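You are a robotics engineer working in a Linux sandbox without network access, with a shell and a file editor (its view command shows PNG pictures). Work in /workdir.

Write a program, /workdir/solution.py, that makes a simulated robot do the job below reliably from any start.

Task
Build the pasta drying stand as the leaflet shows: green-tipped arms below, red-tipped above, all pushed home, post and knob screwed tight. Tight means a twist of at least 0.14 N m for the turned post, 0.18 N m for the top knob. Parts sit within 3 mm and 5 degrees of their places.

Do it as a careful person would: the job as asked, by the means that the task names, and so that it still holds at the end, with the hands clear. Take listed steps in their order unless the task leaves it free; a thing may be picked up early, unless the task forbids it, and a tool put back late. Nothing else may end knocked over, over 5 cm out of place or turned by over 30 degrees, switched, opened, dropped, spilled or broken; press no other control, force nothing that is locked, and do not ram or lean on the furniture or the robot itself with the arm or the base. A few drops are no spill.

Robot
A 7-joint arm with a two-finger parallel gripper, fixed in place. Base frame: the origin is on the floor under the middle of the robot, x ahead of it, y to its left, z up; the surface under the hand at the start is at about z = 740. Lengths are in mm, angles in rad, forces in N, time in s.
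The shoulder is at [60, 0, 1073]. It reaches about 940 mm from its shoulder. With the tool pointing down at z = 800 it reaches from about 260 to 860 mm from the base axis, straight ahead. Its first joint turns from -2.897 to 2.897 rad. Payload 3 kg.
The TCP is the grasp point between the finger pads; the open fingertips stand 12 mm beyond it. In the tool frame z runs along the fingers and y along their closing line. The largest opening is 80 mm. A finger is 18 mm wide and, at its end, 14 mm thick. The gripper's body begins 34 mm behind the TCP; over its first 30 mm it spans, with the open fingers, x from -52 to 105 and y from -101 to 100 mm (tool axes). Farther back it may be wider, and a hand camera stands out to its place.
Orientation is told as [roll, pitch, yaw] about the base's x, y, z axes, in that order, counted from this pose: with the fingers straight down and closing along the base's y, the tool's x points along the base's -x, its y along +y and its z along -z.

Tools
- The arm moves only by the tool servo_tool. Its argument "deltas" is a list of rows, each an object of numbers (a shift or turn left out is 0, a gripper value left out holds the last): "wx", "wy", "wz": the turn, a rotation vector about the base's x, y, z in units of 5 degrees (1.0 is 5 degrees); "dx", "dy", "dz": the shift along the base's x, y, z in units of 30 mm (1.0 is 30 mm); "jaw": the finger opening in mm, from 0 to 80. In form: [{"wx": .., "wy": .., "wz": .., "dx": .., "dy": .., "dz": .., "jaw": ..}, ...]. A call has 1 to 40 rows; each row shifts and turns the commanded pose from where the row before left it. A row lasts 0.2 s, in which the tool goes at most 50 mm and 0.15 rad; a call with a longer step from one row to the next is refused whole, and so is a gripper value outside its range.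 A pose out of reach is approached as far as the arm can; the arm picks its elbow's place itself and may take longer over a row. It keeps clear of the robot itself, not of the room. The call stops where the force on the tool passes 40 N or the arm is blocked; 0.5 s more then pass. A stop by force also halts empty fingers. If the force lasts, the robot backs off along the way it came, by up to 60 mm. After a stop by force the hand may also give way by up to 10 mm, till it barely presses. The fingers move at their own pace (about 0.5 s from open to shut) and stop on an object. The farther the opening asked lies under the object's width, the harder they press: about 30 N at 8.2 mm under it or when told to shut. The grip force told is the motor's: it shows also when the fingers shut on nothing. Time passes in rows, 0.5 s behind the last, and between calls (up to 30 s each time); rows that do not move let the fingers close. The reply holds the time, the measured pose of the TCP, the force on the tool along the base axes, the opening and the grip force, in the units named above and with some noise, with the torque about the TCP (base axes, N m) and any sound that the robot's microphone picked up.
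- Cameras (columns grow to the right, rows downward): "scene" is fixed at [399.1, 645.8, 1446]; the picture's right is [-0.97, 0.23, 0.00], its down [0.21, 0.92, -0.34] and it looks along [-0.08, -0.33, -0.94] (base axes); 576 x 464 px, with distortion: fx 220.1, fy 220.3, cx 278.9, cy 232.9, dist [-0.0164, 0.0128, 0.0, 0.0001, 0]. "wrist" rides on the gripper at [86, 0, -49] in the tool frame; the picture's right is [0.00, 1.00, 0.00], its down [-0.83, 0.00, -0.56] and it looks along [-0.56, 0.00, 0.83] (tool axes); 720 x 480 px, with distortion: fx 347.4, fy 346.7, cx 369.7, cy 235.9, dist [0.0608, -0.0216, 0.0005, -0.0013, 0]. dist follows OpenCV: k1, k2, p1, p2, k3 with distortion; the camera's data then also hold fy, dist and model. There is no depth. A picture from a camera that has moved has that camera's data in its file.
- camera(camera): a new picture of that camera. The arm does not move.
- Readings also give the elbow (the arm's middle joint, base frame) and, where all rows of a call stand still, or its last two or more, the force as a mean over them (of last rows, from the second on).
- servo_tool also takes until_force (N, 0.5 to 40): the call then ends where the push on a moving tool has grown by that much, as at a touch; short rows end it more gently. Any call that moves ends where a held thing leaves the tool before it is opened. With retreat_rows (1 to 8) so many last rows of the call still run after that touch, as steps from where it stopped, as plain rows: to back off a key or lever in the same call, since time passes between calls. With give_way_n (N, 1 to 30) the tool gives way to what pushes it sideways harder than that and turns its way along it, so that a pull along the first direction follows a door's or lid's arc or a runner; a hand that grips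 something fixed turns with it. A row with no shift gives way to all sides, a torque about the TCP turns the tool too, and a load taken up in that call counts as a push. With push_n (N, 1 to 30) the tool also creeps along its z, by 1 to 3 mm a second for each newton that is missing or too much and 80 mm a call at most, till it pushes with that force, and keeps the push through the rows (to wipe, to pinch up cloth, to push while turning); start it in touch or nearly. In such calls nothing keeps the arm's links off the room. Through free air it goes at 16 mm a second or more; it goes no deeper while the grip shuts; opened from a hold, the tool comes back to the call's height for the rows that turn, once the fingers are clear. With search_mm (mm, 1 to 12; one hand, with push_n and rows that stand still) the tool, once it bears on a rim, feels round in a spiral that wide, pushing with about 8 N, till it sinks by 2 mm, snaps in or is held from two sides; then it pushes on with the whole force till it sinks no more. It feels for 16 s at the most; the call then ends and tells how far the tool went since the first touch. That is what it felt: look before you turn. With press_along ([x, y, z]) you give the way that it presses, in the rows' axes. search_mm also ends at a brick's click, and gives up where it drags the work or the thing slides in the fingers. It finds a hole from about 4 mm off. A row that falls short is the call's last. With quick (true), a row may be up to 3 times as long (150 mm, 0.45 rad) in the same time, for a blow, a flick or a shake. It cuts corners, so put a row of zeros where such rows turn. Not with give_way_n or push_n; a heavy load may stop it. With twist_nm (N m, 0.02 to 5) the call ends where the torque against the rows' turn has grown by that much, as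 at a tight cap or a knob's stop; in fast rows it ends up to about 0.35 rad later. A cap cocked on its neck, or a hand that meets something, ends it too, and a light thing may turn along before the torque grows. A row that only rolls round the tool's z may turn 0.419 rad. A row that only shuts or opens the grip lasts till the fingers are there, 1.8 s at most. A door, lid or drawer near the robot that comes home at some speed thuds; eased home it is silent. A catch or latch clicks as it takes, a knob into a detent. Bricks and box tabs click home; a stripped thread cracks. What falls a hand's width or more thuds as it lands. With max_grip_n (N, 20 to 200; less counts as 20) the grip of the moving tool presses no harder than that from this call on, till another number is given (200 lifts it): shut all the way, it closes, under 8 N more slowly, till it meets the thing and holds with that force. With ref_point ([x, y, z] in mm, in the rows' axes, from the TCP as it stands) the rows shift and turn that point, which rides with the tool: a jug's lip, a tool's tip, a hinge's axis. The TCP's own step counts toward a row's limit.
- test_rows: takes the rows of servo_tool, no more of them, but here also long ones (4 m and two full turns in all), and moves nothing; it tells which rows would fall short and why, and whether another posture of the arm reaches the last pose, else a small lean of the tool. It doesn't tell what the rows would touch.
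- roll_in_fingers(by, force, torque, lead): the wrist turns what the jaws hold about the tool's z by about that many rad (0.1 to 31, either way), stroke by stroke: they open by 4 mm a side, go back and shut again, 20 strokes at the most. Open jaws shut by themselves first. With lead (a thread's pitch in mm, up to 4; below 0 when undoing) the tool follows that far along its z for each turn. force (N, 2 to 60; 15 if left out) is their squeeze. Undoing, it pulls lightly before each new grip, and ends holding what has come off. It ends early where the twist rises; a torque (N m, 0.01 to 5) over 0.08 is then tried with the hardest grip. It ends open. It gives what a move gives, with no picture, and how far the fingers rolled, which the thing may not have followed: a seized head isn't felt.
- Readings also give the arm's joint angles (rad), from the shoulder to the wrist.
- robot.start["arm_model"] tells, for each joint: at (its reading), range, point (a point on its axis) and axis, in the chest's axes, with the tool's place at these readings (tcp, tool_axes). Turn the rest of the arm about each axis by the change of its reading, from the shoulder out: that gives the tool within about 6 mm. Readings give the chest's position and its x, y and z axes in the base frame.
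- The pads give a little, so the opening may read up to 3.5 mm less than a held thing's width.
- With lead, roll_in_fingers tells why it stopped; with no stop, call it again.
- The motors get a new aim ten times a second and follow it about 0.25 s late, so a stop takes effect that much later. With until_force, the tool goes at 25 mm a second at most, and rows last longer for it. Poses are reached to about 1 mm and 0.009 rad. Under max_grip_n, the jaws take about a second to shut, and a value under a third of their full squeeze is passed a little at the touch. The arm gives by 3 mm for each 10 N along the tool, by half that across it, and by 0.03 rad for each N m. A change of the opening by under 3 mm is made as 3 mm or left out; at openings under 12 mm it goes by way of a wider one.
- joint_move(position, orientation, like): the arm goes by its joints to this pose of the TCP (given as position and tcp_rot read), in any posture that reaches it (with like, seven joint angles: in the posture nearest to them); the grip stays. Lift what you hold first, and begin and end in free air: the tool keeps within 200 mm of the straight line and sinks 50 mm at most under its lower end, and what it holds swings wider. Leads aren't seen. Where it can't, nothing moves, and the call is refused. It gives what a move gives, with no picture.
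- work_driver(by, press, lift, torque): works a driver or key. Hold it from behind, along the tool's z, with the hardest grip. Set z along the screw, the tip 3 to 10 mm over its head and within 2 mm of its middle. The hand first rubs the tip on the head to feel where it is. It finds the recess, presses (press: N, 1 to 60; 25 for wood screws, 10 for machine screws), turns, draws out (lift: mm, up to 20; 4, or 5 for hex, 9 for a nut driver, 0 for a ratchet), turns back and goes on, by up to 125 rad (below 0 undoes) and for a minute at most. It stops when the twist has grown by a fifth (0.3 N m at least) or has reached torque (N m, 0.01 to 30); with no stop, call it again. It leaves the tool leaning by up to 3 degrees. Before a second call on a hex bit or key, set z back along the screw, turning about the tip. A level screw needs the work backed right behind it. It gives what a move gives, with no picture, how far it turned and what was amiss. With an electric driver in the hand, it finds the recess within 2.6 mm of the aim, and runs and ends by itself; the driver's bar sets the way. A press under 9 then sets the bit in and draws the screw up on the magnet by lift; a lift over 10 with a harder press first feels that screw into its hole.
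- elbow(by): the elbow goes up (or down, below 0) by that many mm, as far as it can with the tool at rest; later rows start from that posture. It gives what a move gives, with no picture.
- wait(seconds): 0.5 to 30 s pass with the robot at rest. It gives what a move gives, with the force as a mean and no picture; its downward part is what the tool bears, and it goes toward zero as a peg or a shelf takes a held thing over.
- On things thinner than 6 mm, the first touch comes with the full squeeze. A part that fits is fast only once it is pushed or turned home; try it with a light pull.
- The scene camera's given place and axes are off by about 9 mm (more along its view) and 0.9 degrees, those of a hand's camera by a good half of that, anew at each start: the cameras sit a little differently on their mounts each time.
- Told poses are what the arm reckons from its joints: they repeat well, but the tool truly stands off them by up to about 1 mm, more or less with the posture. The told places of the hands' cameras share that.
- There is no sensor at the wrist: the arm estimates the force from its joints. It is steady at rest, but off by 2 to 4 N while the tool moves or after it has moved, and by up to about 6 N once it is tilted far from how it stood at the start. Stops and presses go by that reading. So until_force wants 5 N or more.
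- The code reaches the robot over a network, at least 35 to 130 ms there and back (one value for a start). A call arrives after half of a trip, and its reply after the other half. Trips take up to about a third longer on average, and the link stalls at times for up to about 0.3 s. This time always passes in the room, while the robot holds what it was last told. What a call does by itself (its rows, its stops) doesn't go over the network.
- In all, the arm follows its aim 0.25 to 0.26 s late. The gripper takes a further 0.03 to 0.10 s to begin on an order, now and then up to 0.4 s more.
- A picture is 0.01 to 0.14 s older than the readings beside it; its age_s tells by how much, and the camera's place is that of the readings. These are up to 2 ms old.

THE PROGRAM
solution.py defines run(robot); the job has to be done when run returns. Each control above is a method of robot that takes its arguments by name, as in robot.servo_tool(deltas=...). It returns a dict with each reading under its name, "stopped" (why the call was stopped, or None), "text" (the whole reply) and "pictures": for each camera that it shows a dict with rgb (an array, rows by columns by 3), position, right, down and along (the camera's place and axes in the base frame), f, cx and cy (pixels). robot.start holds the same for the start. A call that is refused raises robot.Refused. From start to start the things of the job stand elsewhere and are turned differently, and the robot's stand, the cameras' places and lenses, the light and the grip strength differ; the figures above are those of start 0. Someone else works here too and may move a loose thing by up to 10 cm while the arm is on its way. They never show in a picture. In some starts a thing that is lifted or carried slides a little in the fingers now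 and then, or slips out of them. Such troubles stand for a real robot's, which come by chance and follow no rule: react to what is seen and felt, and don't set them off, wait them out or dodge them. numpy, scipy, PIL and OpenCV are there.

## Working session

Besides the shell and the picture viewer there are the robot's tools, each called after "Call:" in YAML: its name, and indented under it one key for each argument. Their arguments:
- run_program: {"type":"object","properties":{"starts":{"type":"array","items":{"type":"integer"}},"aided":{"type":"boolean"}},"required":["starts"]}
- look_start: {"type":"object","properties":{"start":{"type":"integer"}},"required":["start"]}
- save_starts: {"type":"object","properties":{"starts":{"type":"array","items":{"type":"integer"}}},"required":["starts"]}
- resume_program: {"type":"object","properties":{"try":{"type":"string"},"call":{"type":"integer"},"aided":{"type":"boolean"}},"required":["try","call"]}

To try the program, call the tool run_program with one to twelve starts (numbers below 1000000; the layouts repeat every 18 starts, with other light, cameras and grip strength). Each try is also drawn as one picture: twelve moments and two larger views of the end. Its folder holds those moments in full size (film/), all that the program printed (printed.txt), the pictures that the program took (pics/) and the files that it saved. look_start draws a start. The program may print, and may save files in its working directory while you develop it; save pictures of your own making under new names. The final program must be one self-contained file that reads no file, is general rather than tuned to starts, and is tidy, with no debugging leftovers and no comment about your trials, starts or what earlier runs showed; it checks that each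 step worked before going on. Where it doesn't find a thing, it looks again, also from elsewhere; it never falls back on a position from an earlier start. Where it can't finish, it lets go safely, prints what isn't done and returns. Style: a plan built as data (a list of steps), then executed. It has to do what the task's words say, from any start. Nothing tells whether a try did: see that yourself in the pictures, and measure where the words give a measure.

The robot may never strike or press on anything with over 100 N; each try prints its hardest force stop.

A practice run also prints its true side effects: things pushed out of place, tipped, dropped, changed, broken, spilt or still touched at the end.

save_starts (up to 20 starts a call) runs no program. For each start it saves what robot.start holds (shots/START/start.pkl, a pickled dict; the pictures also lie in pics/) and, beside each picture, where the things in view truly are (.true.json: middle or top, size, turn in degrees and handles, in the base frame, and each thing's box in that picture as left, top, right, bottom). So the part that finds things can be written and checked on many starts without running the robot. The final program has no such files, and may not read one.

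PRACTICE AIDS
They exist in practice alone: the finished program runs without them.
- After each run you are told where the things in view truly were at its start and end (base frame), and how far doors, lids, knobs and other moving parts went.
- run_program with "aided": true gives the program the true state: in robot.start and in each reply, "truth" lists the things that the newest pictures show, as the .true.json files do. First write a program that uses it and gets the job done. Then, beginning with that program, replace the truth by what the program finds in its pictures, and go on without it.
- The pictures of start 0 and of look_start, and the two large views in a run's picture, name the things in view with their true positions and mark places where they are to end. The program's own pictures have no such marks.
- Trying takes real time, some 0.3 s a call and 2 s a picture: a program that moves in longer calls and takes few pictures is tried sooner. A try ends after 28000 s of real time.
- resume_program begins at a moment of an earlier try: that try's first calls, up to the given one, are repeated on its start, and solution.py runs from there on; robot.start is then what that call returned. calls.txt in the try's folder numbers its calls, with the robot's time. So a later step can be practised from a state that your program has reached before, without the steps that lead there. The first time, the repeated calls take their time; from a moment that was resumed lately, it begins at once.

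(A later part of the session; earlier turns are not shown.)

View /workdir/dev/m.png

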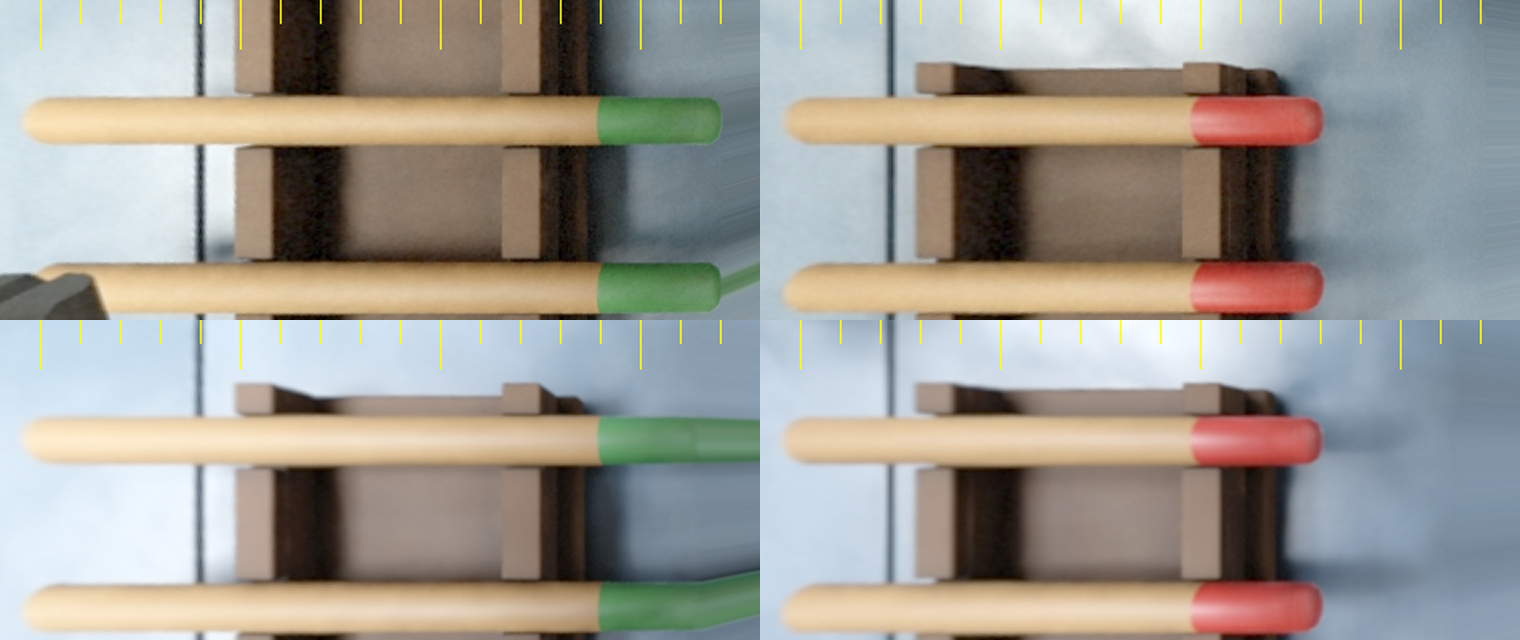

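```bash
cd /workdir && cat src/a_base.py src/b_parts.py
```

```text
"""Builds the pasta drying stand: post, hub, knob, four green-tipped and four red-tipped arms.

Lengths are in mm, angles in rad.  A pose is a 4 x 4 matrix, in the base frame unless said
otherwise.  A part's frame has its origin at its lower (or plain) end and its z along its axis.
"""
import itertools
import re
import warnings
from dataclasses import dataclass

import cv2
import numpy as np
from numpy.linalg import inv, norm
from scipy.spatial import ConvexHull
from scipy.spatial.transform import Rotation


class Setback(Exception):
    """A step did not work out, and may be tried again."""


# ---------------------------------------------------------------------------------- geometry

X, Y, Z = np.eye(3)
DEG = np.pi / 180


def unit(v):
    return np.asarray(v, float) / norm(v, axis=-1, keepdims=True)


def heading(angle):
    return np.array([np.cos(angle), np.sin(angle), 0.0])


def bearing(v):
    return np.arctan2(v[1], v[0])


def wrap(angle, period=2 * np.pi):
    return (angle + period / 2) % period - period / 2


def pose(position=(0, 0, 0), turn=(0, 0, 0)):
    result = np.eye(4)
    result[:3, :3] = cv2.Rodrigues(np.array(turn, float))[0]
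    result[:3, 3] = position
    return result


def frame(position, x, z):
    """The pose whose z axis is z and whose x axis is as near to x as that allows."""
    z = unit(z)
    y = unit(np.cross(z, x))
    result = pose(position)
    result[:3, :3] = np.column_stack([np.cross(y, z), y, z])
    return result


def origin(place):
    return place[:3, 3]


def axis(place, index=2):
    return place[:3, index]


def apply(place, points):
    return np.asarray(points, float) @ place[:3, :3].T + place[:3, 3]


def about(point, turn):
    """The motion that turns things about a point."""
    return pose(point) @ pose(turn=turn) @ pose(-np.asarray(point, float))


def difference(start, end):
    """The shift and the turn that lead from one pose to another."""
    return origin(end) - origin(start), Rotation.from_matrix(end[:3, :3] @ start[:3, :3].T).as_rotvec()


def between(start, end, count):
    """So many poses in even steps from start (left out) to end."""
    shift, turn = difference(start, end)
    return [pose(shift * s) @ about(origin(start), turn * s) @ start for s in np.arange(1, count + 1) / count]


def grid(*values):
    return np.array(list(itertools.product(*values)), float)


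# ------------------------------------------------------------------------------------- parts

TABLE_Z = 740.0
FOOT_TOP, STUD_TOP = 22.0, 36.0                 # heights over the table
POST_WOOD, POST_LENGTH = 145.0, 213.0
HUB_HEIGHT, HUB_FLAT, HOLE_BOTTOM = 56.0, 29.0, 8.0
HOLE_HEIGHTS = 14.0, 38.0
RACK_HEIGHT = 24.0                              # of an arm's axis over the table
TIP_LENGTH = 29.5


class Piece:
    """A convex body of one material; without one, its outline is not looked for."""

    def __init__(self, material, points, is_round=False):
        self.material, self.points, self.is_round = material, points, is_round
        self.planes = np.unique(ConvexHull(points).equations.round(5), axis=0)
        self.low, self.high = points.min(axis=0), points.max(axis=0)

    def distance(self, points):
        """How far the points are from the box or cylinder round the piece."""
        offset, half = np.abs(points - (self.low + self.high) / 2), (self.high - self.low) / 2
        if self.is_round:
            offset, half = np.stack([norm(offset[..., :2], axis=-1), offset[..., 2]], axis=-1), half[1:]
        outside = offset - half
        return norm(np.maximum(outside, 0), axis=-1) + np.minimum(outside.max(axis=-1), 0)

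    def entry(self, eye, points):
        """Where the rays from the eye enter the piece: 1 is at their points, inf is a miss."""
        height = self.planes[:, :3] @ eye + self.planes[:, 3]
        slope = (points - eye) @ self.planes[:, :3].T
        reach = -height / np.where(np.abs(slope) < 1e-9, 1e-9, slope)
        near = np.where(slope <= -1e-9, reach, 0).max(axis=1)
        far = np.where(slope > -1e-9, reach, np.inf).min(axis=1)
        return np.where(near < far, near, np.inf)


def turned(material, profile, sides=36, phase=0.0):
    """A body round the z axis, from (radius, height) pairs."""
    angles = phase + np.arange(sides) * 2 * np.pi / sides
    return Piece(material, np.array([r * heading(a) + z * Z for r, z in profile for a in angles]), True)


@dataclass(eq=False)
class Part:
    name: str
    pieces: list
    width: float = 0.0      # where the fingers hold it

    @property
    def length(self):
        return max(piece.high[2] for piece in self.pieces)


@dataclass(eq=False)
class Thing:
    part: Part
    place: np.ndarray

    def moved(self, motion):
        return Thing(self.part, motion @ self.place)

    @property
    def middle(self):
        return apply(self.place, Z * self.part.length / 2)

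    def distance(self, points):
        local = apply(inv(self.place), points)
        return np.min([piece.distance(local) for piece in self.part.pieces], axis=0)


def tipped_arm(colour, length):
    wood = turned("wood", [(3.9, 0), (5.9, 3), (5.9, length - TIP_LENGTH)])
    tip = turned(colour, [(5.9, length - TIP_LENGTH), (5.9, length - 3), (3.9, length)])
    return Part(f"{colour}-tipped arm", [wood, tip], 12)


CORNER = 1 / np.cos(np.pi / 8)
FOOT = Part("foot", [turned("white", [(80, 18), (76, FOOT_TOP)], 96), turned(None, [(79, 0), (79, 17)], 24)])
POST = Part("post", [turned("wood", [(17.8, 0), (17.8, 8), (13.9, 13)]),
                     turned("wood", [(13.9, 13), (13.9, POST_WOOD - 13)]),
                     turned("wood", [(13.9, POST_WOOD - 13), (17.8, POST_WOOD - 6), (17.8, POST_WOOD)]),
                     turned("steel", [(5, POST_WOOD), (5, POST_LENGTH - 12), (4, POST_LENGTH)])], 28)
HUB = Part("hub", [turned("dark", [(HUB_FLAT * CORNER, 0), (HUB_FLAT * CORNER, 48), (18 * CORNER, HUB_HEIGHT)],
                          8, np.pi / 8)], 58)
KNOB = Part("knob", [turned("wood", [(12, 0), (12, 5)]),
                     turned("wood", [(12, 5), (14.8, 8), (16, 11), (16, 22), (14.6, 26), (10, 32), (3, 34)])], 32)
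GREEN, RED = tipped_arm("green", 170), tipped_arm("red", 130)
LEAFLET_LEAN = 28 * DEG
LEAFLET = Part("leaflet", [Piece("white", grid((0, 1), (-210, 210), (0, 297)))])
RACK = Part("rack", [Piece("dark", grid((-55, 55), (-85, 85), (0, 28)))])

# The places of the parts in the stand, whose frame is the foot's with x along a low hole.
HUB_BASE = FOOT_TOP + POST_WOOD
SEAT = {FOOT: pose(), POST: pose(Z * FOOT_TOP), HUB: pose(Z * HUB_BASE), KNOB: pose(Z * (HUB_BASE + HUB_HEIGHT))}
HOLES = {part: [frame(heading(a) * HOLE_BOTTOM + Z * (HUB_BASE + height), Z, heading(a))
                for a in first + np.arange(4) * np.pi / 2]
         for part, height, first in zip((GREEN, RED), HOLE_HEIGHTS, (0, np.pi / 4))}


def fingers(gap):
    """The two fingers, in the tool's frame."""
    outline = [(x, y, z) for x in (-10, 10) for y, z in ((0, 13), (15, 13), (17, -8), (32, -36), (0, -36))]
    return Part("fingers", [Piece("finger", (outline + Y * gap / 2) * (1, side, 1)) for side in (-1, 1)])
```

```bash
cd /workdir && cat src/c_vision.py
```

```text
# ------------------------------------------------------------------------------------- vision

def ramp(values, zero, one):
    return np.clip((values - zero) / (one - zero), 0, 1)


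def sample(image, pixels):
    """The image at a two-dimensional array of (column, row) places."""
    return cv2.remap(image, pixels.astype(np.float32), None, cv2.INTER_LINEAR, borderMode=cv2.BORDER_REPLICATE)


def materials(rgb):
    """For each material, how much each pixel looks like it."""
    smooth = cv2.GaussianBlur(rgb, (0, 0), 0.8)
    red, green, blue = np.log(smooth + 8).transpose(2, 0, 1)
    tint, hue = np.hypot(red - green, green - blue), np.degrees(np.arctan2(green - blue, red - green))
    table = ramp(blue - red, 0.05, 0.16) * ramp(green - red, -0.05, 0.02)
    level = np.median(smooth[..., 1][table > 0.5]) if table.mean() > 0.02 else np.median(smooth[..., 1])
    light = smooth[..., 1] / level
    maps = {"table": table,
            "white": ramp(tint, 0.15, 0.07) * (0.5 * ramp(light, 0.2, 0.5) + 0.5 * ramp(light, 1.0, 1.5)),
            "wood": ramp(tint, 0.18, 0.3) * ramp(hue + 6 * ramp(light, 0.3, 0.9), 50, 56) * ramp(hue, 95, 80),
            "red": ramp(tint, 0.4, 0.65) * ramp(np.abs(hue), 27, 18),
            "green": ramp(tint, 0.25, 0.45) * ramp(np.abs(hue - 132), 35, 22)}
    brown = ramp(red - blue, 0.02, 0.14) * ramp(light, 1.1, 0.7)
    maps["dark"] = np.maximum(brown, ramp(light, 0.2, 0.1)) * (1 - maps["wood"]) * (1 - maps["red"] * ramp(light, 0.1, 0.2)) * (1 - maps["green"])
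    maps["steel"] = 1 - table
    return {name: values.astype(np.float32) for name, values in maps.items()}


class View:
    """One picture of the hand's camera."""

    def __init__(self, picture, eyes, tool, hand_things):
        self.eyes, self.tool, self.hand_things = eyes, tool, hand_things
        self.told = frame(picture["position"], picture["right"], picture["along"])
        self.focal = np.array([picture["f"], picture.get("fy", picture["f"])])
        self.centre = np.array([picture["cx"], picture["cy"]])
        self.distortion = picture.get("dist", np.zeros(5))
        self.rgb = picture["rgb"].astype(np.float32)
        self.maps = materials(self.rgb * eyes.balance)

    @property
    def camera(self):
        return self.told @ self.eyes.mount

    def pixels(self, local):
        """Where points, given in the camera's frame, show; far outside for those out of view."""
        flat = local[..., :2] / np.maximum(local[..., 2:], 1e-3)
        flat = flat / np.maximum(norm(flat, axis=-1, keepdims=True) / 1.6, 1)
        (x, y), square = np.moveaxis(flat, -1, 0), (flat ** 2).sum(axis=-1)
        k1, k2, p1, p2, k3 = self.distortion
        scale = 1 + square * (k1 + square * (k2 + square * k3)) + 2 * p1 * y + 2 * p2 * x
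        return np.stack([x * scale + p2 * square, y * scale + p1 * square], axis=-1) * self.focal + self.centre

    def project(self, points):
        return self.pixels(apply(inv(self.camera), points))

    def shows(self, pixels, border=0):
        return ((pixels >= border) & (pixels <= np.array(self.rgb.shape[1::-1]) - 1 - border)).all(axis=-1)

    def cover(self, things):
        """The pixels that the things hide."""
        mask = np.zeros(self.rgb.shape[:2], np.uint8)
        for thing in things:
            for piece in thing.part.pieces:
                hull = cv2.convexHull(self.project(apply(thing.place, piece.points)).astype(np.int32))
                cv2.fillConvexPoly(mask, hull, 1)
        return cv2.dilate(mask, np.ones((7, 7))).astype(np.float32)

    def outline(self, thing, piece, bodies):
        """Points on the piece's outline that nothing hides, and the outward normals in the picture."""
        camera = self.camera
        local = apply(inv(camera) @ thing.place, piece.points)
        local = local[local[:, 2] > 5]
        if len(local) < 4:
            return np.zeros((0, 3)), np.zeros((0, 2))
        flat = local[:, :2] / local[:, 2:]
        loop = cv2.convexHull(flat.astype(np.float32), returnPoints=False).ravel()
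        loop = np.r_[loop, loop[0]]
        arc = np.r_[0, np.cumsum(norm(np.diff(flat[loop], axis=0), axis=1))] * self.focal[0]
        steps = np.arange(1, arc[-1] - 1, max(3, arc[-1] / 300))
        rays = np.column_stack([flat, 1 / local[:, 2]])[loop]
        here, ahead = (np.column_stack([np.interp(s, arc, values) for values in rays.T]) for s in (steps, steps + 0.5))
        here, ahead = (np.column_stack([r[:, :2], np.ones(len(r))]) / r[:, 2:] for r in (here, ahead))
        keep = self.shows(self.pixels(here), 5)
        points, tangents = apply(camera, here[keep]), self.pixels(ahead[keep]) - self.pixels(here[keep])
        keep = np.ones(len(points), bool)
        for other, body in bodies:
            if body is not piece or other is not thing:
                back = inv(other.place)
                entry = body.entry(apply(back, origin(camera)), apply(back, points))
                keep &= entry > (1e6 if body.material in (piece.material, "finger") else 0.995)
        return points[keep], unit(tangents[keep])[:, ::-1] * (1, -1)

    def hole_evidence(self, hub):
        """Above 0 where the hub's low and high holes are as its pose says, below where they are swapped."""
        tone = np.log(cv2.GaussianBlur(self.rgb, (0, 0), 0.8).sum(axis=2) + 20)
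        spot = np.vstack([np.c_[np.zeros(12), ring(radius, 12)] for radius in (1.5, 3.5, 5.5, 7.5)])
        evidence = 0.0
        for face in range(8):
            side = hub.place @ pose(turn=Z * face * np.pi / 4) @ pose(X * HUB_FLAT)
            facing = axis(side, 0) @ unit(origin(self.camera) - apply(side, Z * 26))
            pixels = np.array([self.project(apply(side, spot + Z * height)) for height in HOLE_HEIGHTS])
            if facing > 0.15 and self.shows(pixels).all():
                low, high = sample(tone, pixels).std(axis=1) + 0.01
                evidence += facing * np.log(low / high) * (-1) ** face
        return evidence

    def edges(self, points, normals, material, reach):
        """How far along each normal the material ends, in pixels, and how clear that edge is.

        With a reach (mm) the edge is sought that far by colour; without, close by and exactly."""
        local = apply(inv(self.camera), points)
        spans = np.clip(reach * self.focal[0] / local[:, 2], 2.5, 60)[:, None]
        ticks = np.arange(-np.ceil(spans.max()) - 4, np.ceil(spans.max()) + 4.1, 0.5)
        places = self.pixels(local)[:, None] + ticks[:, None] * normals[:, None]
        likeness = cv2.blur(sample(self.maps[material], places), (5, 1))
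        drop = likeness[:, :-12] - likeness[:, 12:]
        colours = cv2.GaussianBlur(sample(self.rgb, places), (5, 1), 1.0)
        slope = norm(colours[:, 7:-5] - colours[:, 5:-7], axis=2)
        ticks, rows = ticks[6:-6], np.arange(len(points))
        if material == "steel":
            drop = np.maximum(drop, 0.3)
        cue = slope if reach == 0 else drop * (1 + ramp(slope, 0, 40))
        best = np.argmax(cue * (np.abs(ticks) <= spans) * (1 - 0.4 * (ticks / spans) ** 2), axis=1).clip(1, len(ticks) - 2)
        before, peak, after = (cue[rows, best + k] for k in (-1, 0, 1))
        offsets = ticks[best] + 0.5 * np.clip((after - before) / np.maximum(2 * (2 * peak - before - after), 1e-6), -0.5, 0.5)
        clarity = ramp(drop[rows, best], 0.05, 0.3) * ramp(slope[rows, best], 2, 10)
        return offsets, clarity * self.shows(places[rows, best + 6], 3)


@dataclass
class Fit:
    motion: np.ndarray      # takes the things from where they were thought to be to where they are
    support: dict           # by material: the share of the outline that lies on an edge
    seen: int               # how many outline points were in view

    @property
    def quality(self):
        return np.mean(list(self.support.values())) if self.support else 0.0


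class Eyes:
    """Finds and measures things with the hand's camera, whose mount it also calibrates."""

    def __init__(self, robot, hand):
        self.robot, self.hand = robot, hand
        self.mount = np.eye(4)
        self.balance = np.ones(3, np.float32)

    def look(self):
        hand = self.hand
        picture = self.robot.camera(camera="wrist")["pictures"]["wrist"]
        things = [Thing(fingers(hand.gap), hand.place)] + ([hand.held.moved(hand.place)] if hand.held else [])
        return View(picture, self, hand.place, things)

    def fit(self, views, things, basis, spread, reach=10.0, hiders=(), mount_spread=(0,) * 6):
        """Moves the things as one body till their outlines lie on the edges in the views.

        The spreads are the expected shifts and turns of the things, along the axes of basis, and
        of the camera on its mount; reach is how far the edges may be from where they are expected."""
        spread = np.r_[spread, mount_spread] * np.tile(np.repeat([1, DEG], 3), 2)
        state, mount = np.zeros(12), self.mount
        for share in (1, 1, 0.6, 0.35, 0.2, 0.1, 0, 0, 0):
            motion = basis @ pose(*(state * spread)[:6].reshape(2, 3)) @ inv(basis)
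            rows, offsets, clarity, kinds = self.measure(views, [thing.moved(motion) for thing in things],
                                                         motion @ basis, reach * share, hiders)
            if len(offsets) < 12:
                self.mount = mount
                return Fit(np.eye(4), {}, 0)
            rows, change = rows * spread, np.zeros(12)
            weight = clarity * min(1, 150 * len(views) / len(offsets))
            for width in (8, 4, 2, 1) if share else (2, 1, 1):
                misses = (offsets - rows @ change) / (width * (0.6 + reach * share / 5))
                weighted = rows.T * (weight / (1 + misses ** 2) ** 2)
                change = np.linalg.solve(weighted @ rows + np.eye(12), weighted @ offsets - state)
            state += change
            self.mount = mount @ pose(*(state * spread)[6:].reshape(2, 3))
        on_edge = clarity * ramp(np.abs(offsets - rows @ change), 2.0, 1.0)
        support = {kind: on_edge[kinds == kind].mean() for kind in set(kinds) if (kinds == kind).sum() > 7}
        return Fit(basis @ pose(*(state * spread)[:6].reshape(2, 3)) @ inv(basis), support, len(offsets))

    @staticmethod
    def measure(views, things, basis, reach, hiders):
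        """For each outline point: how it moves with the things and the mount, and where its edge is."""
        found = [(np.zeros((0, 12)), [], [], [])]
        parts = [thing.part for thing in things]
        for view in views:
            around = things + list(hiders) + [thing for thing in view.hand_things if thing.part not in parts]
            bodies = [(thing, piece) for thing in around for piece in thing.part.pieces]
            for thing, piece in bodies[:sum(len(part.pieces) for part in parts)]:
                points, normals = view.outline(thing, piece, bodies) if piece.material else ([], [])
                if len(points):
                    local = apply(inv(view.camera), points)
                    pull = np.column_stack([((view.pixels(local + step / 100) - view.pixels(local)) * normals).sum(axis=1) * 100
                                            for step in np.eye(3)])
                    turned_pull = pull @ view.camera[:3, :3].T @ basis[:3, :3]
                    rows = np.hstack([turned_pull, np.cross(apply(inv(basis), points), turned_pull),
                                      -pull, -np.cross(local, pull)])
                    found.append((rows, *view.edges(points, normals, piece.material, reach), [piece.material] * len(points)))
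        return [np.concatenate(column) for column in zip(*found)]


def ring(radius, count=16):
    return np.array([heading(a)[:2] * radius for a in np.arange(count) * 2 * np.pi / count])


def strip(first, last, *sides):
    return grid(np.linspace(first, last, 2 + int(abs(last - first) / 12)), sides)


class Chart:
    """The views joined into a map of the materials in a level plane."""

    CELL = 2.5

    def __init__(self, views, height, centre, radius, hiders=()):
        self.corner = centre[:2] - radius
        ticks = np.arange(0, 2 * radius, self.CELL)
        points = np.stack(np.broadcast_arrays(self.corner[0] + ticks, self.corner[1] + ticks[:, None], height), axis=-1)
        self.maps, total = dict.fromkeys(views[0].maps, 0), 1e-9
        for view in views:
            pixels = view.project(points)
            steepness = np.abs(unit(points - origin(view.camera))[..., 2])
            weight = view.shows(pixels) * (1 - sample(view.cover([*view.hand_things, *hiders]), pixels)) * steepness ** 12
            self.maps = {name: values + weight * sample(view.maps[name], pixels) for name, values in self.maps.items()}
            total = total + weight
        self.maps = {name: (values / total).astype(np.float32) for name, values in self.maps.items()}

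    def table(self):
        """The outline of the table top."""
        mask = cv2.morphologyEx((self.maps["table"] > 0.5).astype(np.uint8), cv2.MORPH_CLOSE, np.ones((5, 5)))
        mask = cv2.morphologyEx(mask, cv2.MORPH_OPEN, np.ones((9, 9)))
        patches = cv2.findContours(mask, cv2.RETR_EXTERNAL, cv2.CHAIN_APPROX_SIMPLE)[0]
        if not patches:
            raise Setback("the table is not in view")
        hull = cv2.convexHull(max(patches, key=cv2.contourArea))
        return (hull * self.CELL + self.corner).astype(np.float32)

    def matches(self, pattern, turns, table, count, apart):
        """The best places and turns for a pattern, a list of (material, present or not, points)."""
        inside = np.zeros(self.maps["table"].shape, np.uint8)
        cv2.fillConvexPoly(inside, ((table - self.corner) / self.CELL).astype(np.int32), 1)
        seeds = np.argwhere((self.maps[pattern[0][0]] > 0.4) & (inside > 0))[:, ::-1]
        seeds = seeds[::1 + len(seeds) // 6000]
        if not len(seeds):
            return []
        scores = np.ones((len(turns), len(seeds)))
        for index, turn in enumerate(turns):
            for material, present, points in pattern:
                share = sample(self.maps[material], seeds[:, None] + points @ pose(turn=Z * turn)[:2, :2].T / self.CELL).mean(axis=1)
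                scores[index] *= share if present else 1 - share
        best, turn, found = scores.max(axis=0), np.asarray(turns)[scores.argmax(axis=0)], []
        places = seeds * self.CELL + self.corner
        while len(found) < count and best.max() > 0.2:
            index = best.argmax()
            found.append((places[index], turn[index], best[index]))
            best = np.where(norm(places - places[index], axis=1) < apart, 0, best)
        return found


def arm_pattern(part):
    shaft = (-25, 25 - part.length)
    return [(part.pieces[1].material, True, strip(-8, 8, 0)), ("wood", True, strip(*shaft, 0)),
            ("wood", False, strip(*shaft, -13, 13))]


# For each part: its pattern from above, the turns to try, and its pose relative to the pattern.
ALL_ROUND = np.arange(0, 360, 4) * DEG
LOOKS = {
    LEAFLET: ([("white", True, strip(0, 10, *range(-195, 196, 30))), ("table", True, strip(-35, -22, *range(-195, 196, 30))),
               ("white", False, strip(-5, 10, -245, -230)), ("white", False, strip(-5, 10, 230, 245))],
              ALL_ROUND, pose(-X * 10, Y * LEAFLET_LEAN)),
    FOOT: ([("white", True, np.vstack([ring(30), ring(66)])), ("white", False, ring(94))], [0], pose()),
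    POST: ([("wood", True, strip(-60, 60, -9, 0, 9)), ("wood", False, strip(-60, 60, -28, 28)),
            ("wood", False, grid((-92, 92), (-10, 10)))], ALL_ROUND, frame((-POST_WOOD / 2, 0, 18), Z, X)),
    HUB: ([("dark", True, np.vstack([ring(12), ring(22)])), ("dark", False, ring(50)), ("wood", False, ring(22))], [0], pose()),
    KNOB: ([("wood", True, np.vstack([ring(4), ring(10)])), ("wood", False, ring(26))], [0], pose()),
    **{part: (arm_pattern(part), ALL_ROUND, frame((TIP_LENGTH / 2 - part.length, 0, RACK_HEIGHT), Z, X)) for part in (GREEN, RED)}}
```

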